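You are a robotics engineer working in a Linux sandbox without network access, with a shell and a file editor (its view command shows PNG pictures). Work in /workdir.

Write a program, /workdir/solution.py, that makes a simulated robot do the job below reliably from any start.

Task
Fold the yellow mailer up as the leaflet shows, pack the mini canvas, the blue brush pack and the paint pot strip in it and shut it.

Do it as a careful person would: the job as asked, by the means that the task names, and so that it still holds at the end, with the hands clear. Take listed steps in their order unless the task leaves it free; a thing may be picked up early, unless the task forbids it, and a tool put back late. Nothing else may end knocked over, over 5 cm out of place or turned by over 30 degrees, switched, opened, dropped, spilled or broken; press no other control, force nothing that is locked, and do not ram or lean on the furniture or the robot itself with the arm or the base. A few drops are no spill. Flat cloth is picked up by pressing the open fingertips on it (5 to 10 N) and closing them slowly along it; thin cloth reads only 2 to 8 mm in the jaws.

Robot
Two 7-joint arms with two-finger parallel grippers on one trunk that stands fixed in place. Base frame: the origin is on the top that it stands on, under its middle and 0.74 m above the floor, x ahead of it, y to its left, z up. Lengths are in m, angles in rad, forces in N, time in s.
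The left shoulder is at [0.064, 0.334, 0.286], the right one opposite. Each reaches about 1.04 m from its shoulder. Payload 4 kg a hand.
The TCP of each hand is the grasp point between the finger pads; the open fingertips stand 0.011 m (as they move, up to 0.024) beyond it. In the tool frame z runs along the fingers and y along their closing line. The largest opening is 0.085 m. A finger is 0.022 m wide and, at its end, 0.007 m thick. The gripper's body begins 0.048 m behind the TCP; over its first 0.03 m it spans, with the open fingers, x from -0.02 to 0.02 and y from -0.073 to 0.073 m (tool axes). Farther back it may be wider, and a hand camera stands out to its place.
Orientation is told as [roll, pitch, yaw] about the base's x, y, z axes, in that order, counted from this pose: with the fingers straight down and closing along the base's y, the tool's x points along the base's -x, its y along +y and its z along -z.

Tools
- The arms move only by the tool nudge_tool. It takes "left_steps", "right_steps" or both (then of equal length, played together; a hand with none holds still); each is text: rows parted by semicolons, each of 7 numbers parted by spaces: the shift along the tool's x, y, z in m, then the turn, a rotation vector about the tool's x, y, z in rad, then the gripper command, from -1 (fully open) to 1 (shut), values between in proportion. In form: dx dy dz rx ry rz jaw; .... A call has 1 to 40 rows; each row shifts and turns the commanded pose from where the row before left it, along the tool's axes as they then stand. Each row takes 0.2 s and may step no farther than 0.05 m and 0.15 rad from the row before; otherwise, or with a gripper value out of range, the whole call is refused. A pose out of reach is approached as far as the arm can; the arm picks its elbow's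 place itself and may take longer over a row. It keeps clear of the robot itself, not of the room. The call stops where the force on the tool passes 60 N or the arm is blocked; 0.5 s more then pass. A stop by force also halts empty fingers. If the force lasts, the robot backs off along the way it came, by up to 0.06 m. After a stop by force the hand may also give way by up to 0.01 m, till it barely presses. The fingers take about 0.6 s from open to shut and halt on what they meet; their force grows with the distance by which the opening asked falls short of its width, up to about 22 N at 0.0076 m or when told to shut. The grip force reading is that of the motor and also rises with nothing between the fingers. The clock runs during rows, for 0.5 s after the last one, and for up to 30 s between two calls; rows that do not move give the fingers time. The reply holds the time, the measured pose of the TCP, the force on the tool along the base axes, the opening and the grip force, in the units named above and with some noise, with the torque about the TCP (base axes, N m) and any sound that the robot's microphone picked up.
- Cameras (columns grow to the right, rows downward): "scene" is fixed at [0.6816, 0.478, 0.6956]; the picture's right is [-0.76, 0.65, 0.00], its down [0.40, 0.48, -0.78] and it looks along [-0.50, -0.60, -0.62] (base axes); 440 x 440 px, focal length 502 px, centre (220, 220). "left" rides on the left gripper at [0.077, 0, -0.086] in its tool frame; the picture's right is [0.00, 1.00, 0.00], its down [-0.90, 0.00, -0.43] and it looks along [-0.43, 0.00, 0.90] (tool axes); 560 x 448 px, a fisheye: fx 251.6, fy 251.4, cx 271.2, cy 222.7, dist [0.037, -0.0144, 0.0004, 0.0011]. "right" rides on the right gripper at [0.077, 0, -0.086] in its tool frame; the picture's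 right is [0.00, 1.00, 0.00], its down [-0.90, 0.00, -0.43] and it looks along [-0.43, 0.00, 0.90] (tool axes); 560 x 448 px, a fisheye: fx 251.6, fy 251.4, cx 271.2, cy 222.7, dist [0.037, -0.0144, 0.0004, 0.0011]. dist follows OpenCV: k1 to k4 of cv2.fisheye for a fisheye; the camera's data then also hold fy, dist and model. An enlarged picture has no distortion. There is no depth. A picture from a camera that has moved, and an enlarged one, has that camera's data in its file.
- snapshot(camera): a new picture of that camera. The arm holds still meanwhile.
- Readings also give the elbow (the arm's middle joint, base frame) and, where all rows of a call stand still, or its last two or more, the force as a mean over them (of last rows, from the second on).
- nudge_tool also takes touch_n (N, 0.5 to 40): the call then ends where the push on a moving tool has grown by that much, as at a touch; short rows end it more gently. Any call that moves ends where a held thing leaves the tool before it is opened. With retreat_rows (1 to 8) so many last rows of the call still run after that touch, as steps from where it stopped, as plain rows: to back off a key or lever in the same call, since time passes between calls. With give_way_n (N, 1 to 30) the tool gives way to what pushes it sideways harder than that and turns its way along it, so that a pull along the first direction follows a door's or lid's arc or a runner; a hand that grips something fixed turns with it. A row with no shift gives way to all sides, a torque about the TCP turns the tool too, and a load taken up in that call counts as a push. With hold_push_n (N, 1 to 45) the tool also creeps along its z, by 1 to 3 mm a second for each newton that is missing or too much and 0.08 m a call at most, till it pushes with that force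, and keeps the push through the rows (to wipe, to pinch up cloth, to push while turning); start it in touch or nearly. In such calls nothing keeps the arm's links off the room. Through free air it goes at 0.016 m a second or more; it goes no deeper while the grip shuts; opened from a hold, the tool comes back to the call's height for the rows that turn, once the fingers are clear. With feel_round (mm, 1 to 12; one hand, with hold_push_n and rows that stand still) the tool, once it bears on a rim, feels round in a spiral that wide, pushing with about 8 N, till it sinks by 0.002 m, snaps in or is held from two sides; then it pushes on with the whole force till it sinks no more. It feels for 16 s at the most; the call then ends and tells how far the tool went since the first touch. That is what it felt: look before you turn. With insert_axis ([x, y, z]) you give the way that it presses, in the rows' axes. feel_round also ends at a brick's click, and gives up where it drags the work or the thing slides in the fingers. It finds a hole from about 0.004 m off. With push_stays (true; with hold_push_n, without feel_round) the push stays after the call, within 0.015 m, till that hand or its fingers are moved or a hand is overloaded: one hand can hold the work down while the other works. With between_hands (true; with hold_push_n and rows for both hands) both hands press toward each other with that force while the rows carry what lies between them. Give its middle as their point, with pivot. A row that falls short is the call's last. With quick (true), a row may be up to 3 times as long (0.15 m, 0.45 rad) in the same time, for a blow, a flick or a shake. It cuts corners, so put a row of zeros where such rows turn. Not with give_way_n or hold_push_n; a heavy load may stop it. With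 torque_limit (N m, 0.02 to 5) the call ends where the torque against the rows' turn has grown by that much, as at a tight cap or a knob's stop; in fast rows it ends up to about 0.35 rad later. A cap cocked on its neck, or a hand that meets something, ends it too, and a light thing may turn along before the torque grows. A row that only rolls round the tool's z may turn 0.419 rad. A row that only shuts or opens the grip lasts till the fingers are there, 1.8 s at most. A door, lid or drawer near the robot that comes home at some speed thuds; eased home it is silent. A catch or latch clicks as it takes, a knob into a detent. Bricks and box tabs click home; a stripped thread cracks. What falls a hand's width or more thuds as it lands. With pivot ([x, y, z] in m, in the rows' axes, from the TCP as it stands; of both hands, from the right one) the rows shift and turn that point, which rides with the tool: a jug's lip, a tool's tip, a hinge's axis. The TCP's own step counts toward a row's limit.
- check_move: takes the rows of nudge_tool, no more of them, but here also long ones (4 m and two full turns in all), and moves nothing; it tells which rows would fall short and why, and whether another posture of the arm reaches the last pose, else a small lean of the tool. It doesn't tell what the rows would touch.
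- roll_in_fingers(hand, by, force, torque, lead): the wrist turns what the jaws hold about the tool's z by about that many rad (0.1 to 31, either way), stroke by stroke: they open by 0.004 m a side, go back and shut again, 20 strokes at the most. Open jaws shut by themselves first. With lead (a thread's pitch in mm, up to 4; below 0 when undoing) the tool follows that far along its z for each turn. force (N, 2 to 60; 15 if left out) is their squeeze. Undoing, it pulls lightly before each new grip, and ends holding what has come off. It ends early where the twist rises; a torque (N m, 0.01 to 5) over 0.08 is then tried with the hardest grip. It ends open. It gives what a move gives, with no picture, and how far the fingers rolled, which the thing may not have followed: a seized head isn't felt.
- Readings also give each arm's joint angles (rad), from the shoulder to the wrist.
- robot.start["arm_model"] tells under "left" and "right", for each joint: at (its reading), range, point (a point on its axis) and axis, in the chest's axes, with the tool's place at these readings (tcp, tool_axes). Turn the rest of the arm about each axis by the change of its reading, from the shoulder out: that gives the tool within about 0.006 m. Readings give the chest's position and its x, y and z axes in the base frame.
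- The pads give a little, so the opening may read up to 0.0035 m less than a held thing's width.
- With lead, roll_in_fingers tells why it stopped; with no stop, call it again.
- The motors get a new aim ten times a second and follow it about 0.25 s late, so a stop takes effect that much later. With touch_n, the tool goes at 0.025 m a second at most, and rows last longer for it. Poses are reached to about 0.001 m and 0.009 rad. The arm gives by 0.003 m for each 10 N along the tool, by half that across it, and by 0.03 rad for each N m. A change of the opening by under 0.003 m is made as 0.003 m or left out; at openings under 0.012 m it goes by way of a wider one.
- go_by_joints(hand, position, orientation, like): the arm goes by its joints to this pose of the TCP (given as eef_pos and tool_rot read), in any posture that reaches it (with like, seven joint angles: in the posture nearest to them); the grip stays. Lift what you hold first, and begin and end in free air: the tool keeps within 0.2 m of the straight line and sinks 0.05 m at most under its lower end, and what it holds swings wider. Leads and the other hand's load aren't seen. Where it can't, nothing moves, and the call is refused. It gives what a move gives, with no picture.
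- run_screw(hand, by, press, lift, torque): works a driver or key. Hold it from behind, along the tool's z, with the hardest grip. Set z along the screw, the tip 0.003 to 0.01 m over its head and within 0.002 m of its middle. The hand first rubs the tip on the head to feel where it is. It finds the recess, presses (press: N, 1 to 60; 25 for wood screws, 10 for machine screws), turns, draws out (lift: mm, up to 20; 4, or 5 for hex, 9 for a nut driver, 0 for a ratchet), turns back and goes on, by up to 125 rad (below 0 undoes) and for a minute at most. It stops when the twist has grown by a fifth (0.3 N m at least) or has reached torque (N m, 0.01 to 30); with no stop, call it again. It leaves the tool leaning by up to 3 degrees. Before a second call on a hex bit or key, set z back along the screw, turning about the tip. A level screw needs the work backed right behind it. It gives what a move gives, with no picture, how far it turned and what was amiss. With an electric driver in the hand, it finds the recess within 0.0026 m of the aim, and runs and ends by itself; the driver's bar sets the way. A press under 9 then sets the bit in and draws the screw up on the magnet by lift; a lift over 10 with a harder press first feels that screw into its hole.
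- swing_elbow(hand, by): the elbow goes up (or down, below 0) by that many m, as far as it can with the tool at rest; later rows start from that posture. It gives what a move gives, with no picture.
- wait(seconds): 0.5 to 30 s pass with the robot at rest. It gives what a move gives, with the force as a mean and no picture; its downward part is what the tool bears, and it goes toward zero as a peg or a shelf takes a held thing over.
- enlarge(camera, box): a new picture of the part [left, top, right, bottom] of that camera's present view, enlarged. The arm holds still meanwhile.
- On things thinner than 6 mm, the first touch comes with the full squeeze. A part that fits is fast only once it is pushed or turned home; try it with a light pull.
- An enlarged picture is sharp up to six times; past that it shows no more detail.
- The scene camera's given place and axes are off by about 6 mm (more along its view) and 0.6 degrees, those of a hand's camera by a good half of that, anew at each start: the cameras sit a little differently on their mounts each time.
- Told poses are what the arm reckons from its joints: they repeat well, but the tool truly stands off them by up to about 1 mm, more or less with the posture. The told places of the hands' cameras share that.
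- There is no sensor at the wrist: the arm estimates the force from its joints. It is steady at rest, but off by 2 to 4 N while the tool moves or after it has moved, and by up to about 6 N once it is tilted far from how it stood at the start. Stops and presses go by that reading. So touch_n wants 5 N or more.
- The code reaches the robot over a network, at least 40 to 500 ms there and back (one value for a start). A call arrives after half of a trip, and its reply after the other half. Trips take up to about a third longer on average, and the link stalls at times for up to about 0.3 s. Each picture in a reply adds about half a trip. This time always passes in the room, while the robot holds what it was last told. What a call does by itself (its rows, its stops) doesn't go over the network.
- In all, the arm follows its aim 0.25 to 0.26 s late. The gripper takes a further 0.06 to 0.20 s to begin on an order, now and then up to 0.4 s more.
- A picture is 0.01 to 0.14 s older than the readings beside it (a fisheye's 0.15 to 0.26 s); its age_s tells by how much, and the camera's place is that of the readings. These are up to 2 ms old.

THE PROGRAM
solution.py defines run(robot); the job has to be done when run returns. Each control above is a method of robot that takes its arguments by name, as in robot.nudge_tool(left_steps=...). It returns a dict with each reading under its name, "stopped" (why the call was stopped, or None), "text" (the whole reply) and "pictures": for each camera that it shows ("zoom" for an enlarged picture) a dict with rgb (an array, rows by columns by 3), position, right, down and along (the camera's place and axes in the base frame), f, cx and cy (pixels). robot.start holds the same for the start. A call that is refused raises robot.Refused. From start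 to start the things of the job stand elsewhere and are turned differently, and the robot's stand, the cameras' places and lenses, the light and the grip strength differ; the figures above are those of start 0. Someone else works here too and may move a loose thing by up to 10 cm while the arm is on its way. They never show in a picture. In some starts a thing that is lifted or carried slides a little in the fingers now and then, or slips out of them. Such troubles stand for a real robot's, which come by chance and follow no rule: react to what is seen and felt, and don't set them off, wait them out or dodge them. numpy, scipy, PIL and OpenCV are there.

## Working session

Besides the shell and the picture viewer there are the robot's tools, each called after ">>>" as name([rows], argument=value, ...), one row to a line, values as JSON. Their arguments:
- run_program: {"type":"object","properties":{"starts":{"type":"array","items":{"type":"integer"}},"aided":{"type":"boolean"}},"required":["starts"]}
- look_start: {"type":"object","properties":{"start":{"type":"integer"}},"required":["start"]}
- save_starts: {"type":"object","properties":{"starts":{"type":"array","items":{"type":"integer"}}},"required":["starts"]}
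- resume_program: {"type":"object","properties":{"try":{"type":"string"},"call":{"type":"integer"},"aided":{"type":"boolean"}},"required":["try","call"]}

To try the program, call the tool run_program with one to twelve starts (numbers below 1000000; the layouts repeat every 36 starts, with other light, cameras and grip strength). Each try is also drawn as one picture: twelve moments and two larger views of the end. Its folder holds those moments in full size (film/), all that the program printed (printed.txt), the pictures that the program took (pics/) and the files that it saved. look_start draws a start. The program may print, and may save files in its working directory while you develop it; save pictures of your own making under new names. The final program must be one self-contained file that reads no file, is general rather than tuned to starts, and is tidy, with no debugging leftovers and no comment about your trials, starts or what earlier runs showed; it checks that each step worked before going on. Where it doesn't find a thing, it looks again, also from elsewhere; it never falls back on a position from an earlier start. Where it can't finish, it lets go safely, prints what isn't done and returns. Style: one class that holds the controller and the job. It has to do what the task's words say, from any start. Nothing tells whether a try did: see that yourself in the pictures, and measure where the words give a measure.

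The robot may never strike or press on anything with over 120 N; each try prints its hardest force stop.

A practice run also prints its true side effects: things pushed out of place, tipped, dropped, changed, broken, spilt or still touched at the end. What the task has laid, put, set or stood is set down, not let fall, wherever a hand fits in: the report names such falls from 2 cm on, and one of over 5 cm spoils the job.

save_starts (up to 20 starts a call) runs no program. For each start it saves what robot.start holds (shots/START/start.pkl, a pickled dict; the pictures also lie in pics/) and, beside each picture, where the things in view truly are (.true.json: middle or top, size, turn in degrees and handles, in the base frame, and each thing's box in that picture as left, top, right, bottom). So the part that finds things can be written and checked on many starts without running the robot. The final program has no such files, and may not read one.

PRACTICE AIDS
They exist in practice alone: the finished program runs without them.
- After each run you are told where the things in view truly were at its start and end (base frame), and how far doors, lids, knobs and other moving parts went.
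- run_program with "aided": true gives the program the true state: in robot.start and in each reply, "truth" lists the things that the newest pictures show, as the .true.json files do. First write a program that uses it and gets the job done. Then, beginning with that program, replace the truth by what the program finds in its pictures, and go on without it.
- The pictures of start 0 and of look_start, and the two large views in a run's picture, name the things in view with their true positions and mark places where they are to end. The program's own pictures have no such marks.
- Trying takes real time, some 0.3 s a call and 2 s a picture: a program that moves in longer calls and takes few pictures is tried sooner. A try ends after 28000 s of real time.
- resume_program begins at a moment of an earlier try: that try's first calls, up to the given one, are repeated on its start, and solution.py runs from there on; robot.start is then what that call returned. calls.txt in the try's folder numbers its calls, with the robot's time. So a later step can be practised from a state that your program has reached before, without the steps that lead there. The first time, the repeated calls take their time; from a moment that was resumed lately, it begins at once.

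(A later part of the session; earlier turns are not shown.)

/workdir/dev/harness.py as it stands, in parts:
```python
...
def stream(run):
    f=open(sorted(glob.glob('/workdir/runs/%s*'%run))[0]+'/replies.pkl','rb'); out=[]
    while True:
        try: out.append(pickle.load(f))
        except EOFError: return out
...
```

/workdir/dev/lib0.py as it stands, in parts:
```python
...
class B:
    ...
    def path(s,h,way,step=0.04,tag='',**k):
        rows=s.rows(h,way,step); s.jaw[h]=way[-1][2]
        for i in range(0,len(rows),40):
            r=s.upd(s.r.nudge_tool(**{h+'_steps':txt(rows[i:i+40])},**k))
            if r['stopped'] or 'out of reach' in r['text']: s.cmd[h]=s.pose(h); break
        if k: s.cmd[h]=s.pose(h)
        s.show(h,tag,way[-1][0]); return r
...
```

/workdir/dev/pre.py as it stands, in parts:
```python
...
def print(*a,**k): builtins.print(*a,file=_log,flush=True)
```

```bash
cd /workdir; sed -n 760,1280p dev/job.py
```

```text
    def lock_side(self, side):
        """Rolls a side up; the jaws bring its tabs over their slots, the palm presses them in and stays there."""
        hand, before = HAND[side], self.clicks
        for _ in range(2):
            self.roll_side(side)
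            self.move(hand, [self.at([side * 0.1, 0, 0.01], -EZ, -EY, 0.016)], step=0.008)
            self.press(hand, 18)
            for light in (7, 10, 5, 12, 7):
                shut, parted = (*self.aim[hand][:2], 0), (*self.aim[hand][:2], 0.016)
                if self.clicks < before + 2:
                    self.move(hand, [shut] * 9, hold_push_n=light)
                    self.move(hand, [shut] * 6 + [parted] * 6, hold_push_n=28)
                if self.clicks >= before + 2:
                    self.expect({('outer', side): 90, ('top', side): 92, ('inner', side): 88,
                                 ('front ear', side): 90, ('back ear', side): 90}, 0.5)
                    return self.press(hand, 28)
            self.grip(hand, 0.07)
        raise RuntimeError('the tabs of a side wall did not click home')

    def slide(self, hand, tips, camera, goal, via=()):
        """Slides the mailer to the goal by a pinch on a panel that stands upright."""
        for _ in range(4):
            if np.linalg.norm((self.place - goal) * [1, 1, 0.15]) < 0.012:
                return
            self.approach(hand, self.at(tips, -EZ, camera, 0.04))
            if self.pinch(hand, self.at(tips, -EZ, camera)):
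                start, pose = self.place, self.aim[hand]
                places = np.vstack([*via, np.linspace(via[-1] if len(via) else start, goal, 6)[1:]])
                self.move(hand, [moved(pose, start, place) for place in places], step=0.02)
                self.place, via = np.array(goal), ()
            self.move(hand, [(*self.aim[hand][:2], 0.04)] * 2)
            self.rise(hand, 0.20)
            self.locate()
        raise RuntimeError('the mailer could not be slid to its place')

    def bring(self, goal):
        """Slides the mailer to the goal by its front wall."""
        self.both(self.withdraw)
        self.slide('right', [0, -0.0645, 0.04], -EX, goal)

    def fold_tray(self):
        walls, back, last = self.sites
        self.withdraw('right')
        self.hold_floor('left', 0.0, 0.042, turn(EZ * np.clip(np.pi / 2 - self.place[2], -0.25, 0.25)) @ EY)
        self.crease('right', 'front', self.fold_front_wall, 78, 86)
        self.withdraw('right')
        self.bring(walls)
        for side in (-1, 1):
            hand = HAND[side]
            self.withdraw(hand)
            self.hold_floor(HAND[-side], -side * 0.035, 0.038, -EY)
            self.crease(hand, ('front ear', side), lambda: self.fold_front_ear(side), 75)
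            if self.angles['back ear', side] < 75:
                self.crease(hand, ('back ear', side), lambda: self.fold_back_ear(side, hand, 18), 75)
            self.crease(hand, ('outer', side), lambda: self.bend_side(side), 25, 45)
        self.withdraw('left')
        if back[1] > walls[1] + 0.01:
            self.bring(back)
        self.hold_floor('right', -0.025, -0.008, -EY, 0.055, 28)
        self.raise_back_wall()
        self.rise('right', 0.24)
        self.shift('left', turn(EZ * self.place[2]) @ [0, 0.015, -0.002], step=0.004)
        self.place = np.r_[placed(self.place, [0, 0.01, 0])[:2], self.place[2]]
        self.lock_side(-1)
        self.grip('left', 0.03)
        self.rise('left', 0.24)
        if last[1] < back[1] - 0.01:
            self.slide('right', [-0.1, -0.005, 0.045], -EY, last)
            self.approach('right', self.at([-0.1, 0, 0.01], -EZ, -EY, 0.016))
            self.press('right', 28)
        self.lock_side(1)
        self.expect({'front': 89.2, 'back': 89.2}, 0.5)

    # ---- shutting ----

    @staticmethod
    def on_tuck(lid, tuck, x, depth):
        """A point of the tuck flap and the flap's direction, at these angles of the two creases."""
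        flap = tilted(EZ, -EY, lid + tuck)
        return LID_CREASE + x * EX + 0.1247 * tilted(EZ, -EY, lid) + depth * flap, flap

    def tuck_pinch(self, side, lid, tuck, width=0.0):
        tips, flap = self.on_tuck(lid, tuck, side * 0.025, 0.035)
        return self.at(tips, -flap, side * EX, width)

    def hold_tuck(self, side):
        self.approach(HAND[side], self.tuck_pinch(side, -1, 0, 0.06), HIGH)
        if not self.pinch(HAND[side], self.tuck_pinch(side, -1, 0)):
            raise RuntimeError('the lid is not in the jaws')

    def fold_wing(self, side):
        """One finger sweeps the wing round, then the jaws squeeze it against the lid."""
        hand, out = HAND[side], side * EX

        def jaws(x, y, width):
            along = tilted(-out, -EZ, np.interp(x, [0.055, 0.095, 0.135], [25, 35, 50]))
            return self.at(x * out + (0.0665 + y + width / 2) * EY + 0.145 * EZ, along, EZ, width)

        self.approach(hand, jaws(0.135, 0.022, 0.02), 0.215)
        angles = np.arange(0, 136, 15)
        behind = np.interp(angles, [0, 90, 135], [0.008, 0.003, -0.008]) - 0.043 * np.sin(angles * DEG)
        widths = np.interp(angles, [0, 60], [0.02, 0.07])
        self.move(hand, [jaws(*values) for values in zip(0.094 + 0.043 * np.cos(angles * DEG), behind, widths)], step=0.012)
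        self.move(hand, [jaws(0.055, 0.0015 - w + gap, w)
                         for w, gap in ((0.06, 0.023), (0.045, 0.014), (0.028, 0.005), (0.018, 0), (0.011, 0))])
        self.call('wait', seconds=3)
        self.move(hand, [jaws(0.055, -0.025, 0.04), jaws(0.055, -0.05, 0.07), jaws(0.055, -0.074, OPEN), jaws(0.135, -0.074, OPEN)],
                  step=0.02)

    def hold_rim(self):
        """Sets both fingertips on the outer edge of a side wall, clear of the lid's way."""
        self.approach('left', self.at([0.1085, -0.01, 0.083], tilted(-EZ, -EX, 30), EX, 0.06))
        self.press('left', 16)

    def crease_tuck(self):
        path = [self.tuck_pinch(-1, *angles) for angles in np.linspace((-1, 0), (-58, 112), 11)]
        self.move('right', path[1:])
        self.call('wait', seconds=2)
        self.move('right', path[9:4:-1])
        self.grip('right', 0.04)
        self.shift('right', -0.06 * self.aim['right'][1][:, 2])
        self.expect({'lid': -29, 'tuck': 57}, 8)

    def on_corner(self, lid, tuck, gap=0.0):
        """The jaws astride the lid's front edge: one fingertip on the tuck flap, the other on the lid."""
        width, lean = 0.055, 15
        depth = min(0.045, (width * np.cos((lid - lean) * DEG) - 0.002) / np.sin(tuck * DEG))
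        point, flap = self.on_tuck(lid, tuck, -0.01, depth)
        tips = point + (HALF + gap) * np.cross(flap, EX) + width / 2 * tilted(EY, EZ, lean)
        return self.at(tips, tilted(-EZ, EY, lean), -EX, width)

    def on_lid(self, lid, reach, lean):
        """The open jaws with the rear fingertip on the lid, this far from its crease."""
        point = LID_CREASE - 0.01 * EX + reach * tilted(EZ, -EY, lid) + HALF * tilted(EY, EZ, lid)
        return self.at(point - OPEN / 2 * tilted(EY, EZ, lean), tilted(-EZ, EY, lean), -EX, OPEN)

    def tuck_in(self):
        self.approach('right', self.on_corner(-29, 57, gap=0.02), 0.30)
        knots = np.array([(-29, 57), (0, 65), (28, 78), (38, 95), (44, 109), (54, 112), (64, 111), (72, 108)])
        self.move('right', [self.on_corner(*angles) for a, b in zip(knots, knots[1:])
                            for angles in np.linspace(a, b, 6)[1:]], step=0.008)
        self.move('right', [self.on_lid(*values) for values in np.linspace((73, 0.07, 10), (76, 0.08, 0), 5)])
        self.move('right', [self.on_lid(lid, 0.09, 0) for lid in range(77, 90, 4)], step=0.008)
        self.press('right', 6)
        self.call('wait', seconds=10)
        self.expect({'tuck': 90}, 2)

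    def shut(self):
        for side in (-1, 1):
            self.withdraw(HAND[side])
            self.hold_tuck(-side)
            self.crease(HAND[side], ('wing', side), lambda: self.fold_wing(side), 85, 97)
            if side < 0:
                self.grip('left', 0.06)
        self.hold_rim()
        self.crease_tuck()
        self.crease('right', 'lid', self.tuck_in, 86)
        self.both(self.withdraw)
        self.call('wait', seconds=3)
        if self.measure('lid', 90) < 86:
            raise RuntimeError('the lid has come open again')

    # ---- handling the items ----

    def obstacles(self, name):
        """Points of all that a hand must keep off, but for this item."""
        columns = np.vstack([self.cells[::2, ::2][self.tall[::2, ::2]], grid((min(self.wall, 0.66) - 0.02, 0), (0, 0.9), 0.02)[0],
                             *(pillar + 0.046 * tilted(EX, EY, a)[:2] for pillar in PILLARS for a in range(0, 360, 20))])
        card = spots(self.place, self.angles, [0.3, 0.65, 1])
        others = [placed(place, lifted(grid((0, 0), np.array(ITEMS[other][:2]) / 2, 0.0065), 0.01).reshape(-1, 3))
                  for other, place in self.items.items() if other != name]
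        return cKDTree(np.vstack([*(lifted(columns, z) for z in np.arange(0, 0.28, 0.03)), card[card[:, 2] > 0.01], *others]))

    @staticmethod
    def intrusion(pose, obstacles, load=0.0):
        """How far the hand, and a load of this length, would reach into the obstacles."""
        p, axes, width = pose
        tips = [(x, y * (width / 2 + 0.004), 0.008, 0.008) for x in (-0.006, 0.006) for y in (-1, 1)]
        balls = np.vstack([HULL, *tips, *[(x * load / 2, 0, 0.008, 0.02) for x in (-1, 1) if load]])
        gaps, _ = obstacles.query(p + (balls[:, :3] * [1, 1, -1] + EZ * tip_reach(width)) @ axes.T)
        return np.maximum(0, balls[:, 3] + 0.008 - gaps).sum()

    def awkwardness(self, hand, pose, obstacles):
        """Grows as the pose comes near the arm's limits or near other things."""
        stretch = np.linalg.norm(pose[0] - WRIST * pose[1][:, 2] - SHOULDER[hand])
        other = HAND[-SIDE[hand]]
        crowding = 0.2 - min(np.linalg.norm((pose[0] - point)[:2]) for point in (SHOULDER[other], self.aim[other][0]))
        _, bearing, _, yaw, *_ = self.polar(hand, pose)
        return (100 * max(0, 0.275 - stretch, stretch - 0.63, crowding) + 200 * self.intrusion(pose, obstacles)
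                + 0.1 * abs(yaw) + 5 * max(0, abs(yaw) - 2.4) + max(0, abs(bearing) - 1.4))

    def carry_way(self, name, hand, pose, obstacles):
        """A low way round the obstacles to above the pose, over the table if it can; else a high one near the shoulder."""
        ends = raised(self.aim[hand], LOW), raised(pose, LOW)
        allowed = max(self.intrusion(end, obstacles, ITEMS[name][0]) for end in ends) + 0.001
        ways = [[ends[0]] + self.swing(hand, *ends, bulge) for bulge in (0, -0.06, 0.06, -0.12, 0.12, 0.2)]
        for way in sorted(ways, key=lambda way: max(self.edge - 0.04, *(step[0][0] for step in way))):
            if all(self.intrusion(step, obstacles, ITEMS[name][0]) < allowed for step in way):
                return way
        top = [raised(end, HIGH + 0.03) for end in ends]
        return [top[0], *self.swing(hand, *top, -0.2), ends[1]]

    def choose(self, plans):
        """The first of these (hand, way, ...) that its arm can follow."""
        for hand, way, *rest in itertools.islice(plans, 30):
            if self.reaches(hand, way):
                return (hand, way, *rest)
        raise RuntimeError('no hand reaches there')

    def level(self, place):
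        """The height at which an item lies there: in the box on those packed before it, else on the table."""
        x, y, _ = np.r_[place[:2] - self.place[:2], 0] @ turn(EZ * self.place[2])
        return self.stack if abs(x) < 0.1 and abs(y) < 0.065 else 0.0

    @staticmethod
    def grasp(name, place, way, lean, skew, base=0.0):
        """A grip across the item, the camera toward one of its ends; on the strip it takes two pots."""
        width = ITEMS[name][1]
        axes = turn(EZ * (place[2] + way + skew * DEG)) @ tool_axes(tilted(-EZ, EX, lean), EX)
        tips = placed(place, [0.0145 * (name == 'paint pot strip'), 0, base + 0.003 + FINGER * abs(np.sin(lean * DEG))])
        return tips - tip_reach(width) * axes[:, 2], axes, min(width + (0.016 if base else 0.03) + abs(skew) * 0.0005, OPEN)

    def plan_grasp(self, name):
        obstacles, candidates, base = self.obstacles(name), [], self.level(self.items[name])
        leans, skews = ((0,), (0,)) if base else ((0, -15, 15, 25, 35, 45), (0, -20, 20))
        for hand, way, lean, skew in itertools.product(SIDE, (0, np.pi), leans, skews):
            pose = self.grasp(name, self.items[name], way, lean, skew, base)
            cost = self.awkwardness(hand, pose, obstacles) + any((lean, skew)) + abs(lean) / 30 + abs(skew) / 15
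            candidates.append((cost, hand, pose, (way, lean, skew)))
        return self.choose((hand, self.descent(hand, pose, HIGH), style)
                           for _, hand, pose, style in sorted(candidates, key=first))

    def look_in_box(self, name, hand):
        sure, place = self.find(name, self.snapshot(hand), self.place, 0.05, self.stack)
        if sure > 0.97 and self.level(place):
            self.items[name] = place

    def search_item(self, name):
        """Looks for an item that is not where it was: in the box, then over the table from several places."""
        self.items.pop(name, None)
        if self.stack:
            self.both(self.park)
            self.hover('right', *placed(self.place, [0, -0.04, 0])[:2])
            self.locate()
            self.look_in_box(name, 'right')
        for stations in ([(0.2, 0.62, 0), (0.36, 0.17, 0)], [(0.35, 0.68, 60), (0.45, 0.35, -40), (0.25, 0.1, -60)]):
            if name not in self.items:
                self.both(self.park)
                self.find_item(name, self.views(stations))
        if name not in self.items:
            raise RuntimeError('the %s was not found' % name)

    def account(self, pictures):
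        """Notes where the items are seen and looks for those whose place is not known."""
        for name in ITEMS:
            self.find_item(name, pictures)
            if name not in self.items:
                self.search_item(name)

    def pick(self, name):
        """Takes an item up; returns the hand, its hold on the item at the origin, and whether it leans or is askew."""
        for _ in range(10):
            if name not in self.items:
                self.search_item(name)
            self.both(self.park)
            hand, way, style = self.plan_grasp(name)
            before = self.items.pop(name)
            base = self.level(before)
            self.travel(hand, raised(way[-1], 0.15 if base else 0.12), HIGH)
            picture = self.snapshot(hand)
            sure, place, base = max(((*self.find(name, picture, before, 0.12, height), height)
                                     for height in ([base] if base else [0, 2 * HALF])), key=first)
            if sure < 0.93:
                continue
            place[2] = before[2] + wrap(2 * (place[2] - before[2])) / 2
            self.items[name] = place
            if np.linalg.norm((place - before) * [1, 1, 0.1]) > 0.025:
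                continue
            pose = self.grasp(name, place, *style, base)
            self.move(hand, [raised(pose, 0.12), raised(pose, pose[0][2] + 0.022)])
            if not self.move(hand, [pose], step=0.005, touch_n=10):
                self.grip(hand, 0)
                if self.holds(hand, name):
                    self.shift(hand, EZ * 0.02, step=0.01)
                if self.holds(hand, name):
                    del self.items[name]
                    hold = moved((pose[0] - EZ * base, pose[1], 0), place + [0, 0, style[2] * DEG], np.zeros(3))
                    return hand, hold, any(style[1:])
                self.grip(hand, pose[2])
        raise RuntimeError('the %s could not be picked up' % name)

    def holds(self, hand, name):
        return -0.006 < self.pose(hand)[2] - ITEMS[name][1] < 0.012

    def set_down(self, hand, name, pose, gap):
        self.move(hand, [raised(pose, pose[0][2] + 0.03), raised(pose, pose[0][2] + 0.012)], step=0.03)
        self.shift(hand, -EZ * 0.018, step=0.004, touch_n=6)
        held = self.holds(hand, name)
        self.grip(hand, ITEMS[name][1] + gap)
        self.rise(hand, 0.15)
        return held

    def plan_spot(self, name, hand, hold):
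        """A bare spot outside the working zone from which the item can be taken by an upright hand."""
        obstacles, candidates = self.obstacles(name), []
        others = self.footprint([self.corners(*item) for item in self.items.items()], 0.03)
        room = cv2.distanceTransform(np.uint8(self.free & ~self.zone & ~others), cv2.DIST_L2, 5) * CELL
        spine = [[x * (ITEMS[name][0] - ITEMS[name][1]) / 2, 0, 0] for x in (-1, 0, 1)]
        for centre in self.cells[::4, ::4][room[::4, ::4] > ITEMS[name][1] / 2 + 0.015]:
            for yaw in np.arange(0, 360, 45) * DEG:
                place = np.r_[centre, yaw]
                spare = sample(room, self.pixels(placed(place, spine))[None]).min() - ITEMS[name][1] / 2
                if spare > 0.015 and centre[0] > 0.12:
                    distance = np.linalg.norm(centre - self.aim[hand][0][:2])
                    candidates.append((2 * distance + 3 * (distance < 0.06) + 30 * max(0, 0.04 - spare), place))
        rated, plans = [], []
        for cost, place in sorted(candidates, key=first)[:1500]:
            later = min(self.awkwardness(taker, self.grasp(name, place, way, 0, 0), obstacles)
                        for taker in SIDE for way in (0, np.pi))
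            rated.append((cost + later + self.awkwardness(hand, moved(hold, np.zeros(3), place), obstacles), place))
        for cost, place in sorted(rated, key=first)[:60]:
            pose = moved(hold, np.zeros(3), place)
            way = self.carry_way(name, hand, pose, obstacles)
            plans.append((cost + 6 * way[0][0][2], hand, way + [pose, raised(pose, HIGH)], place))
        return self.choose(plan[1:] for plan in sorted(plans, key=first))

    def put_aside(self, name, hand, hold):
        _, way, place = self.plan_spot(name, hand, hold)
        self.move(hand, way[:-2])
        if self.holds(hand, name) and self.set_down(hand, name, way[-2], 0.025):
            self.items[name] = place

    def put_in(self, name, hand, hold):
        """Carries the item round the lid to the middle of the box; tells whether it was set down there and lies well."""
        def in_box():
            yaw = self.place[2] + np.arctan2(camera[1], camera[0]) - np.arctan2(hold[1][1, 0], hold[1][0, 0])
            return moved((hold[0] + EZ * self.stack, *hold[1:]), np.zeros(3), np.r_[placed(self.place, [0, -0.002, 0])[:2], yaw])

        self.locate()
        frame, inside = turn(EZ * self.place[2]), self.level(self.aim[hand][0])
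        end = np.sign(self.aim[hand][1][:, 0] @ frame[:, 0]) if inside else -SIDE[hand]
        camera = -EY if name == 'mini canvas' else end * EX
        if not inside:
            x, y, _ = (self.aim[hand][0] - in_box()[0]) @ frame
            via = [np.copysign(0.27, x), -0.01, 0] if y > -0.1 else [np.clip(x, -0.2, 0.2), -0.17, 0]
            via = (np.r_[placed(self.place, via)[:2], LOW], *in_box()[1:])
            self.move(hand, self.carry_way(name, hand, via, self.obstacles(name)))
            self.locate()
            if not self.holds(hand, name):
                return False
            self.move(hand, [raised(via, 0.115), raised(in_box(), 0.115)])
        gentle = self.holds(hand, name) and self.set_down(hand, name, in_box(), 0.008)
        self.rise(hand, 0.15)
        self.look_in_box(name, hand)
        if name not in self.items:
            self.retrieve()
        return gentle and self.packed(name)

    def retrieve(self):
        """Feels over each side wall for an item that has come to lean on it, and lays that on the table."""
        for side, hand in HAND.items():
            self.both(self.withdraw)
            self.approach(hand, (*self.at([side * 0.1, -0.008, 0.081], -EZ, -side * EX)[:2], 0.07), 0.22)
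            self.grip(hand, 0)
            if self.pose(hand)[2] > 0.01:
                self.move(hand, [self.at([side * x, -0.008, 0.17], -EZ, -side * EX) for x in (0.1, 0.25)], step=0.03)
                self.shift(hand, -EZ * 0.165, step=0.005, touch_n=8)
            self.grip(hand, 0.07)

    def packed(self, name):
        """Whether the item was seen to lie square in the middle of the box, where the lid's flaps pass it."""
        if name not in self.items:
            return False
        x, y, yaw = (self.items[name] - self.place) @ turn(EZ * self.place[2])
        skew = wrap(2 * yaw + np.pi * (name == 'mini canvas')) / 2
        return abs(x) < 0.007 and abs(y + 0.002) < 0.008 and abs(skew) < 10 * DEG

    def pack(self):
        self.bring(self.dock)
        self.zone = self.footprint(rims(self.place, self.angles), 0.12)
        self.stack = 2 * HALF
        for name, size in ITEMS.items():
            for _ in range(8):
                hand, hold, awry = self.pick(name)
                if awry:
                    self.put_aside(name, hand, hold)
                elif self.put_in(name, hand, hold):
                    break
            else:
                raise RuntimeError('the %s could not be packed' % name)
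            del self.items[name]
            self.stack += size[2]

    # ---- bringing the flat mailer to the working place ----

    def drag(self, goal):
        """Presses on the flat card and drags it, stroke by stroke; it follows by a good half of each."""
        for _ in range(10):
            way = goal[:2] - self.place[:2]
            if np.linalg.norm(way) < 0.012:
                return
            stroke = np.r_[way * min(1.7, 0.12 / np.linalg.norm(way)), 0]
            points = placed(self.place, [[0, y, 0.008] for y in np.arange(-0.08, 0.2, 0.02)]) - 0.2 * stroke
            tips = points[np.argmin(abs(points[:, 0] + stroke[0] / 2 - 0.25))]
            hand = 'left' if tips[1] + stroke[1] / 2 < 0 else 'right'
            self.park(HAND[-SIDE[hand]])
            self.approach(hand, (tips + EZ * tip_reach(0), tool_axes(-EZ, EX), 0.0))
            self.press(hand, 10)
            self.shift(hand, stroke, step=0.015, hold_push_n=10)
            self.place = self.place + 0.55 * stroke
            self.rise(hand, 0.20)
            self.locate()
        raise RuntimeError('the flat mailer could not be dragged to its place')

    def plan_sites(self):
        """Where the walls and ears are folded, the back wall is raised, the last side is rolled and the box is packed.

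        The first three are one place unless a tall thing on the left leaves the leaning hand too little room. Then the
        first stays in that arm's reach and the second keeps the rising lid off the right shoulder.
        """
        x, y = self.stands.T
        aside = min(-0.14, y[(abs(x - 0.4) < 0.1) & (y > 0)].min(initial=1) - 0.435)
        ahead = min(0.38, self.edge - 0.02, self.wall - 0.27)
        self.sites = np.array([[ahead, max(aside, -0.275), np.pi / 2], [ahead, max(aside, -0.195), np.pi / 2],
                               [ahead - 0.03, max(aside, -0.36), np.pi / 2]])
        self.dock = np.array([min(0.30, self.edge - 0.07), -0.24, np.pi / 2])

    def handle(self):
        """Whether the lid points away (1) or not (-1), the side of the back ear to turn the mailer by, and the hand."""
        lid = 1 if np.sin(self.place[2]) < 0 else -1
        side = 1 if lid > 0 or np.cos(self.place[2]) > 0 else -1
        return lid, side, HAND[-lid * side]

    def plan_route(self):
        """The places that the flat mailer goes through, the last being where it is folded, its lid toward the robot.

        If it has to turn far, it turns about its middle, giving way to what stands round it and to the arm's limits.
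        """
        site = self.sites[0]
        if abs(wrap(self.place[2] - site[2])) < 40 * DEG:
            return [self.place, np.r_[site[:2], self.place[2]], site]
        lid, side, hand = self.handle()
        pillars = np.linalg.norm(self.cells[:, :, None] - PILLARS, axis=-1).min(-1) < 0.046
        room = cv2.distanceTransform(np.uint8(~self.tall & ~pillars), cv2.DIST_L2, 5) * CELL
        route, wrist = [self.place], [side * 0.24, 0.095 + 0.1 * lid, 0]
        aim = last = np.array([min(0.33, self.edge - 0.09), site[1] + 0.08])
        middles = grid(aim, 0.101, CELL).reshape(-1, 2)
        for yaw in np.linspace(wrap(self.place[2]), site[2], 31):
            places = middles + placed([0, 0, yaw], [0, -0.097, 0])[:2]
            rim = np.vstack(rims([0, 0, yaw], self.angles))[::3, :2]
            gap = sample(room, self.pixels((places[:, None] + rim).reshape(-1, 2)).reshape(len(places), -1, 2)).min(1)
            stretch = np.linalg.norm(places + (placed([0, 0, yaw], wrist) - SHOULDER[hand])[:2], axis=1)
            best = np.argmin(np.linalg.norm(middles - aim, axis=1) + 40 * np.sum((middles - last) ** 2, 1)
                             + 6 * np.maximum(0, 0.02 - gap) + 5 * np.maximum(0, 0.275 - stretch))
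            route.append(np.r_[places[best], yaw])
            last, wrist = middles[best], [side * 0.1, 0.1, 0]
        return route + [site]

    def clear(self, whole):
        """Moves the items off the flat mailer's route, or off its first leg; returns the route."""
        def swept(route):
            return [rim for a, b in zip(route, route[1:]) for place in np.linspace(a, b, 8) for rim in rims(place, self.angles)]

        for _ in range(10):
            self.both(self.withdraw)
            self.account(self.locate()[:2])
            route = self.plan_route()
            hands = [placed(site, lifted(RECTANGLE * [0.31, 0.04], 0)) for site in self.sites[:2]]
            self.zone = self.footprint(swept(route + list(self.sites)) + hands, 0.02)
            needed = self.zone if whole else self.footprint(swept(route[:2]), 0.02)
            names = [name for name in ITEMS if (self.footprint([self.corners(name, self.items[name])]) & needed).any()]
            if not names:
                return route
            self.put_aside(names[0], *self.pick(names[0])[:2])
        raise RuntimeError('the working place could not be cleared')

    def turn_round(self, route):
        """Folds a back ear up and turns the flat mailer by it."""
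        lid, side, hand = self.handle()
        other = HAND[-SIDE[hand]]
        self.withdraw(hand)
        self.hold_floor(other, -side * 0.035, 0.038, lid * EY)
        self.crease(hand, ('back ear', side), lambda: self.fold_back_ear(side, hand, -18 * lid), 75)
        self.park(other)
        self.slide(hand, [side * 0.0998, 0.10, 0.03], lid * EY, route[-1], route[2:-1])

    # ---- the job ----

    def fold(self):
        self.survey()
        self.plan_sites()
        for whole in (False, True):
            route = self.clear(whole)
            self.drag(route[1])
        if len(route) > 3:
            self.turn_round(route)
        self.fold_tray()

    def let_go(self):
        """Sets down what a hand still carries, opens both hands and takes them up."""
        for hand in SIDE:
            with contextlib.suppress(RuntimeError, self.robot.Refused):
                self.resync(hand)
                if self.aim[hand][2] == 0 and self.pose(hand)[2] > 0.02:
                    self.shift(hand, -EZ * self.aim[hand][0][2], step=0.01, touch_n=6)
                self.grip(hand, min(self.pose(hand)[2] + 0.02, OPEN))
                self.rise(hand, HIGH)

    def work(self):
        steps = {'folding the mailer': self.fold, 'packing the three things': self.pack, 'shutting it': self.shut}
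        for k, step in enumerate(steps.values()):
            try:
                step()
            except (RuntimeError, self.robot.Refused) as trouble:
                self.let_go()
                print('Not done: %s (%s).' % (', '.join(list(steps)[k:]), trouble))
                return


def run(robot):
    Packer(robot).work()
```

```bash
cd /workdir; ls runs | tail -14; d=$(ls -d runs/065*173* 2>/dev/null | head -1); echo $d; ls $d $d/film | head -50; cat dev/f.sh; cat dev/harness.py; cat dev/wrapper.py
```

```text
064_start129
064_start130
065_start145
065_start161
065_start167
065_start169
065_start170
065_start171
065_start172
065_start173
065_start175
065_start176
065_start178
065_start179
runs/065_start173
runs/065_start173:
calls.txt
film
film.png
log.txt
pics
printed.txt
replies.pkl
solution.py

runs/065_start173/film:
00_0s.png
01_28s.png
02_60s.png
03_92s.png
04_117s.png
05_158s.png
06_210s.png
07_266s.png
08_332s.png
09_390s.png
10_481s.png
11_569s.png
f(){ grep -v -e "snapshot$" -e "enlarge$" /workdir/runs/$1/log.txt | awk -v a=$2 -v b=$3 '/^[0-9]/{n=$1} n>=a && n<=b' | cut -c1-${4:-170}; }
import sys, pickle, os, re, time, traceback
sys.path.insert(0,'/workdir/dev')
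if os.environ.get('JOB'): sys.path.insert(0,'/workdir/dev/'+os.environ['JOB'])
import numpy as np
from job import *
import job
np.set_printoptions(precision=4,suppress=True,linewidth=200)
NAME={'front':'front wall','back':'back wall','lid':'lid','tuck':'tuck flap'}
for sd,w in ((1,'right'),(-1,'left')):
    NAME.update({('front ear',sd):w+' front ear',('back ear',sd):w+' back ear',('outer',sd):w+' outer wall',('top',sd):w+' wall top',('inner',sd):w+' inner wall',('wing',sd):w+' lid wing'})
KEEP=('aim','clicks','mounts','place','angles','slack','items','free','tall','zone','edge','stack','sites','dock','wall','stands')
def short(n): return ''.join(w[0] for w in NAME[n].split())
import cv2, glob
def pack_reply(r):
    r=dict(r)
    if 'pictures' in r: r['pictures']={k:dict(p,rgb=cv2.imencode('.png',np.asarray(p['rgb'],np.uint8))[1]) for k,p in r['pictures'].items()}
    return r
def unpack_reply(r):
    r=dict(r)
    if 'pictures' in r: r['pictures']={k:dict(p,rgb=cv2.imdecode(p['rgb'],1)) for k,p in r['pictures'].items()}
    return r
def stream(run):
    f=open(sorted(glob.glob('/workdir/runs/%s*'%run))[0]+'/replies.pkl','rb'); out=[]
    while True:
        try: out.append(pickle.load(f))
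        except EOFError: return out
class Ended(BaseException): pass
class Tape:
    """Records replies; replays the first n of an earlier run."""
    def __init__(s,robot,run=None,n=0):
        s.robot=robot; s.rec=stream(run) if run else None; s.n=n; s.i=0
        s.Refused=robot.Refused if robot else KeyError
        s.start=unpack_reply(s.rec[0][1]) if run else robot.start
        s.f=open('replies.pkl','wb') if robot else None
        s.put('start',pack_reply(s.start))
    def put(s,*x):
        if s.f: pickle.dump(x,s.f); s.f.flush()
    def __getattr__(s,name):
        def f(**k):
            if s.i<s.n:
                if s.i+1>=len(s.rec): raise Ended()
                s.i+=1; nm,r=s.rec[s.i][:2]
                if nm!=name: raise Ended('replay differs at %d: %s, was %s'%(s.i,name,nm))
                s.put(*s.rec[s.i]); return unpack_reply(r)
            if not s.robot: raise Ended()
            r=getattr(s.robot,name)(**k); s.i+=1; s.put(name,pack_reply(r),k); return r
        return f
class Dev(Packer):
    cheat=False
    def __init__(s,robot,run=None,n=0):
        robot=Tape(robot,run,n)
        s.T={}; s.seen={}; s.f=open('log.txt','w'); s.n=0; s.t0=time.time(); s.rec=[]; s.states={}
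        job.print=lambda *a: s.log('PRINT',*a)
        super().__init__(robot); s.take(robot.start)
    def log(s,*a): print(*a,file=s.f,flush=True)
    def take(s,r):
        if 'truth' in r:
            s.seen={t['name'].replace('yellow mailer ',''):t for t in r['truth']}; s.T.update(s.seen)
    def where(s,k=2):
        fr=sys._getframe(2); names=[]
        while fr and fr.f_code.co_name!='run':
            if fr.f_code.co_name not in ('move','shift','call','<lambda>','<listcomp>','<genexpr>','locate','snapshot','travel','work','go','crease'): names.append(fr.f_code.co_name)
            fr=fr.f_back
        return '<'.join(names[:k])
    def call(s,name,**k):
        q0={h:s.state[h+'_joint angles'] for h in SIDE}
        r=super().call(name,**k); s.take(r); s.n+=1
        o='%d %.0f %s'%(s.n,s.state['t'],s.where()); A=turn(EZ*s.place[2])
        for h in ('left','right'):
            if h+'_steps' in k and name=='nudge_tool':
                p,R,w=s.pose(h); a=sys._getframe(1).f_locals.get('part',[s.aim[h]])[-1]
                tip=A.T@(p+R[:,2]*tip_reach(w)-[*s.place[:2],0])
                o+=' %s tip%s e%s F%s w%.1f'%(h[0].upper(),np.round(tip*1000).astype(int),np.round(A.T@(p-a[0])*1000).astype(int),np.round(A.T@r[h+'_contact_force']).astype(int),w*1000)
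        if name!='nudge_tool': o+=' '+name
        if name in ('swing_elbow','go_by_joints'): o+=' %s %s -> %s'%(k['hand'],np.round(q0[k['hand']],1),np.round(r[k['hand']+'_joint angles'],1))
        if r.get('stopped'): o+=' STOP '+r['stopped'][:110]
        ex=[l[:200] for l in r['text'].split('\n') if not l.startswith(('t:','left_','right_','left joints','right joints','chest','stop')) and l.strip()]
        if ex and name not in('snapshot','enlarge'): o+=' '+str(ex)
        An={''.join(w[0] for w in n.split()):round(t['now']) for n,t in s.seen.items() if 'now' in t}
        old=getattr(s,'A',{}); ch={n:v for n,v in An.items() if abs(v-old.get(n,0))>=2}; s.A={**old,**ch}
        if ch: o+=' '+' '.join('%s=%d'%kv for kv in ch.items())
        m=s.seen.get('yellow mailer'); mm=m and (round(m['centre'][0]*1000),round(m['centre'][1]*1000),round(m['yaw']),m['tilt'])
        if mm and mm!=getattr(s,'mm',None): o+=' box%s'%(mm,); s.mm=mm
        for n in ITEMS:
            t=s.seen.get(n); v=t and np.array([*(np.array(t['centre'])*1000),t['yaw'],t['tilt']]).round().astype(int)
            if t and (not hasattr(s,n) or abs(v-getattr(s,n)).max()>2): o+=' %s%s'%(n.split()[1],v); setattr(s,n,v)
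        s.log(re.sub(' +',' ',o).replace('[ ','['))
        return r
    def truth(s):
        m=s.T.get('yellow mailer')
        if not m: return None,{}
        pl=np.r_[m['centre'][:2],m['yaw']*DEG]
        f=s.seen.get('front wall') or s.seen.get('back wall')
        return pl,{n:s.T[t]['now'] for n,t in NAME.items() if t in s.T}
    def fit(s,pictures,cameras=()):
        before=dict(place=s.place,angles=dict(s.angles),slack=dict(s.slack),mounts=dict(s.mounts))
        k=super().fit(pictures,cameras); pl,an=s.truth()
        if pl is not None:
            e=(s.place-pl); e=np.r_[e[:2]@turn(EZ*pl[2])[:2,:2]*1000,wrap(e[2])/DEG]
            s.log('FIT',s.where(3),k,np.round(e,1),' '.join('%s %d/%d'%(short(n),round(s.angles[n]),round(an[n])) for n in an if abs(an[n]-s.angles[n])>3))
            if s.cheat: s.place=pl; s.angles={**s.angles,**{n:v for n,v in an.items() if n in s.slack}}
        else: s.log('FIT',s.where(3),k,np.round(s.place*[1000,1000,1/DEG],1),' '.join('%s %d'%(short(n),round(s.angles[n])) for n in s.slack if s.slack[n]>1))
        return k
    def measure(s,name,expected):
        s.costs=[]; a=super().measure(name,expected); s.log('MEASURE',name,round(a),'true',s.T.get(NAME[name],{}).get('now'),[int(c-min(s.costs)) for c in s.costs]); return a
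    def mismatch(s,*a):
        c=super().mismatch(*a); s.costs.append(c); return c
    def find(s,name,picture,centre,half,base=0.0):
        l,p=super().find(name,picture,centre,half,base); t=s.T.get(name)
        if l>0.8: s.log('FIND',name,'%.2f'%l,np.round(p*[1000,1000,1/DEG]),t and np.round(np.r_[(p[:2]-t['centre'][:2])*1000,(p[2]/DEG-t['yaw']+90)%180-90]))
        return l,p
    def choose(s,c):
        r=super().choose(c); s.log('CHOSE',r[0],np.round(r[1][-1][0],3),r[2:],'n',len(r[1]),'top %.2f'%max(p[0][2] for p in r[1])); return r
    def let_go(s):
        s.log('FAILED',traceback.format_exc()[-700:]); super().let_go()
    def go(s,f=None):
        try: (f or s.work)(); s.log('DONE')
        except (Exception,Ended) as e: s.log('FAILED',traceback.format_exc()[-900:])
        s.log('real',round(time.time()-s.t0))
    def load(s,run,n):
        d=pickle.load(open('/workdir/dev/states/%s_%d.pkl'%(run,n),'rb'))
        for a in KEEP: setattr(s,a,d.get(a,getattr(s,a)))
        s.robot.start=dict(s.robot.start,pictures=d['pictures']); s.n=n; s.T=d['T']
        s.take(s.state)
        if s.dock is None and s.edge: s.plan_sites()
    def angs(s,*names):
        s.log('   ANG',' '.join('%s=%.1f'%(short(n),s.T[NAME[n]]['now']) for n in names if NAME[n] in s.T))
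import sys; sys.path.insert(0,'/workdir/dev')
from harness import *
def run(robot):
    Dev(robot).go()
```

```bash
cd /workdir; . dev/f.sh; f 065_start173 296 330 260; ls runs/065_start173/pics | tail -8; cat runs/065_start173/printed.txt | tail; cat dev/mont.py
```

```text
296 534 pinch<slide R tip[0 -64 40] e[0 0 0] F[1 0 -3] w2.9
297 537 slide<bring R tip[-97 3 40] e[-1 1 0] F[1 1 -2] w2.9 box(300, -241, 90, 0)
298 538 slide<bring R tip[0 -65 42] e[0 -1 0] F[1 0 -1] w40.0 box(301, -240, 90, 0)
299 540 rise<slide R tip[-1 -65 178] e[-1 0 1] F[0 1 -2] w40.0
FIT slide<bring<pack 458 [ 0.2  0.1 -0.1] 
303 544 hover<park L tip[761 -48 308] e[1 0 -1] F[1 1 2] w85.0
304 546 unwind<hover go_by_joints left [-0.2 0.1 0.4 1.7 -0. 1.3 0.6] -> [-0.7 0.1 -0.1 1.7 0. 1.3 0.6]
305 547 rise<hover R tip[-1 -65 296] e[0 -1 -1] F[1 0 -2] w40.0
306 552 hover<park R tip[-280 -50 309] e[0 -1 1] F[1 0 -1] w85.0
307 552 reaches<choose check_move ['every row is in reach']
CHOSE left [0.005 0.221 0.026] ((0, 35, 0),) n 44 top 0.32
308 561 pick<pack L tip[461 290 310] e[0 0 -1] F[-2 0 -1] w85.0
309 563 pick<pack L tip[460 288 111] e[-1 -2 0] F[-1 1 0] w85.0
FIND mini canvas 1.35 [ 15. 221.  12.] [-1. -2.  2.]
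311 565 pick<pack L tip[461 300 91] e[2 8 53] F[-1 0 0] w85.0 STOP stopped in row 3 (left hand): the arm was blocked (forearm on something outside); the commanded pose is now th ['the left forearm leant on something, up to 98 N', 'hardest press of base, trunk 
FAILED Traceback (most recent call last):
  File "/workdir/dev/job.py", line 1272, in work
    step()
    ~~~~^^
  File "/workdir/dev/job.py", line 1143, in pack
    hand, hold, awry = self.pick(name)
                       ~~~~~~~~~^^^^^^
  File "/workdir/dev/job.py", line 1039, in pick
    self.move(hand, [raised(pose, 0.12), raised(pose, pose[0][2] + 0.022)])
    ~~~~~~~~~^^^^^^^^^^^^^^^^^^^^^^^^^^^^^^^^^^^^^^^^^^^^^^^^^^^^^^^^^^^^^^
  File "/workdir/dev/job.py", line 336, in move
    raise RuntimeError('the %s hand was %s' % (hand, stop))
RuntimeError: the left hand was stopped in row 3 (left hand): the arm was blocked (forearm on something outside); the commanded pose is now the measured one

312 566 grip<let_go L tip[461 300 92] e[0 0 0] F[-1 0 -1] w85.0 ['hardest press of base, trunk or arm so far: 97 N']
313 568 rise<let_go L tip[461 300 310] e[0 1 -1] F[-2 1 -1] w85.0 ['hardest press of base, trunk or arm so far: 97 N']
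314 569 grip<let_go R tip[-279 -50 309] e[0 0 0] F[1 0 -2] w85.0 ['hardest press of base, trunk or arm so far: 97 N']
PRINT Not done: packing the three things, shutting it (the left hand was stopped in row 3 (left hand): the arm was blocked (forearm on something outside); the commanded pose is now the measured one).
DONE
real 1039
340_left.json
340_left.png
341_right.json
341_right.png
342_zoom.json
342_zoom.png
351_left.json
351_left.png
import sys
from PIL import Image, ImageDraw
def mont(fs,out,cols=3,w=None):
    ims=[Image.open(f).convert('RGB') for f in fs]
    if w: ims=[i.resize((w,int(i.height*w/i.width)),Image.LANCZOS) for i in ims]
    W=max(i.width for i in ims);H=max(i.height for i in ims)
    M=Image.new('RGB',(W*min(cols,len(ims)),H*((len(ims)+cols-1)//cols)))
    for k,(i,f) in enumerate(zip(ims,fs)):
        ImageDraw.Draw(i).text((3,3),f.split('/')[-1],fill=(255,0,0))
        M.paste(i,((k%cols)*W,(k//cols)*H))
    M.save(out)
if __name__=='__main__':
    mont(sys.argv[3:],'/tmp/m.png',int(sys.argv[1]),int(sys.argv[2]) or None)
```

View /workdir/runs/065_start173/film.png

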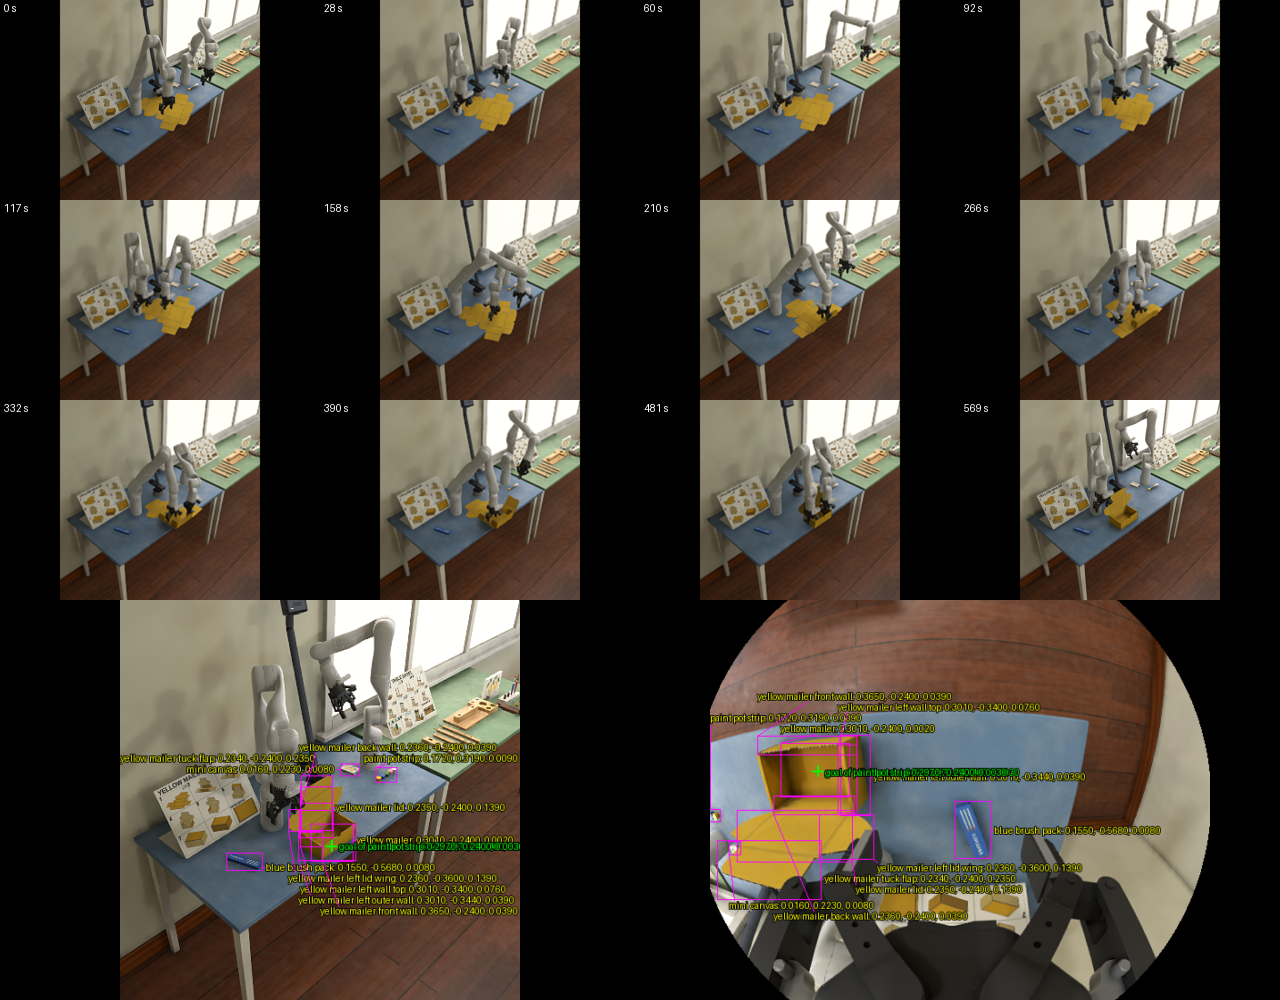

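```bash
cd /workdir; cat > /tmp/a.py <<'E'
import sys; sys.path.insert(0,'/workdir/dev')
from harness import *
st=stream('065_start173')
for i in range(307,314):
    nm,r=st[i][:2]
    if 'left_eef_pos' not in r: continue
    ax=Rotation.from_euler('xyz', r['left_tool_rot']).as_matrix() @ np.diag([-1., 1, -1])
    p=np.array(r['left_eef_pos'])
    print(i,nm,p,'wrist',p-0.31*ax[:,2],'elbow',r['left_elbow'],r['left_joint angles'])
print(st[311][1]['text'])
E
python /tmp/a.py; python dev/mont.py 2 0 runs/065_start173/pics/351_left.png runs/065_start173/film/11_569s.png; ls runs/065_start173/pics | head -20
```

```text
308 nudge_tool [0.0057 0.2203 0.3195] wrist [-0.1704  0.1906  0.5729] elbow [0.019, 0.4081, 0.697] [0.969, -0.194, -1.384, 2.021, 0.18, 1.651, -2.505]
309 nudge_tool [0.007  0.2194 0.12  ] wrist [-0.1689  0.1886  0.3734] elbow [-0.1981, 0.389, 0.6141] [0.171, -0.663, -2.018, 2.382, -0.192, 0.913, -2.166]
311 nudge_tool [-0.004   0.2206  0.1008] wrist [-0.1723  0.1877  0.3591] elbow [-0.196, 0.3621, 0.6191] [0.065, -0.646, -2.182, 2.388, -0.19, 0.838, -2.238]
312 nudge_tool [-0.0041  0.2205  0.1009] wrist [-0.1724  0.1876  0.3592] elbow [-0.196, 0.3621, 0.6191] [0.065, -0.646, -2.182, 2.388, -0.19, 0.838, -2.238]
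313 nudge_tool [-0.0048  0.221   0.3189] wrist [-0.173   0.1875  0.5771] elbow [0.07, 0.3398, 0.707] [0.688, 0.017, -1.864, 2.002, 0.23, 1.695, -2.765]
t: 565.4
left_eef_pos: [-0.004, 0.2206, 0.1008]
left_tool_rot: [-0.014, 0.586, -2.974]
left_contact_force: [0.0, -1.2, -0.5]
left_wrist_torque: [-0.01, -0.17, -0.06]
left_gripper_width: 0.0851
left_grip_force: 0.1
left_joint angles: [0.065, -0.646, -2.182, 2.388, -0.19, 0.838, -2.238]
left_elbow: [-0.196, 0.3621, 0.6191]
right_eef_pos: [0.3501, -0.5194, 0.3204]
right_tool_rot: [0.001, -0.003, -3.14]
right_contact_force: [0.2, 1.3, -1.7]
right_wrist_torque: [-0.06, 0.05, 0.1]
right_gripper_width: 0.0851
right_grip_force: 0.1
right_joint angles: [-0.435, 0.096, 0.162, 1.714, -0.012, 1.335, 0.6]
right_elbow: [0.0959, -0.352, 0.7048]
left joints allow a turn about the tool's z of: [5.934, -2.443]
the left forearm leant on something, up to 98 N
chest position: [-0.0001, 0.0001, 0.2858]
chest axes: [[1.0, 0.0, 0.0], [0.0, 1.0, 0.0], [0.0, 0.0, 1.0]]
hardest press of base, trunk or arm so far: 97 N
stops so far: 1
stopped in row 3 (left hand): the arm was blocked (forearm on something outside); the commanded pose is now the measured one
000_left.json
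000_left.png
000_right.json
000_right.png
000_scene.json
000_scene.png
008_left.json
008_left.png
011_left.json
011_left.png
015_left.json
015_left.png
018_left.json
018_left.png
022_right.json
022_right.png
026_right.json
026_right.png
030_right.json
030_right.png
```

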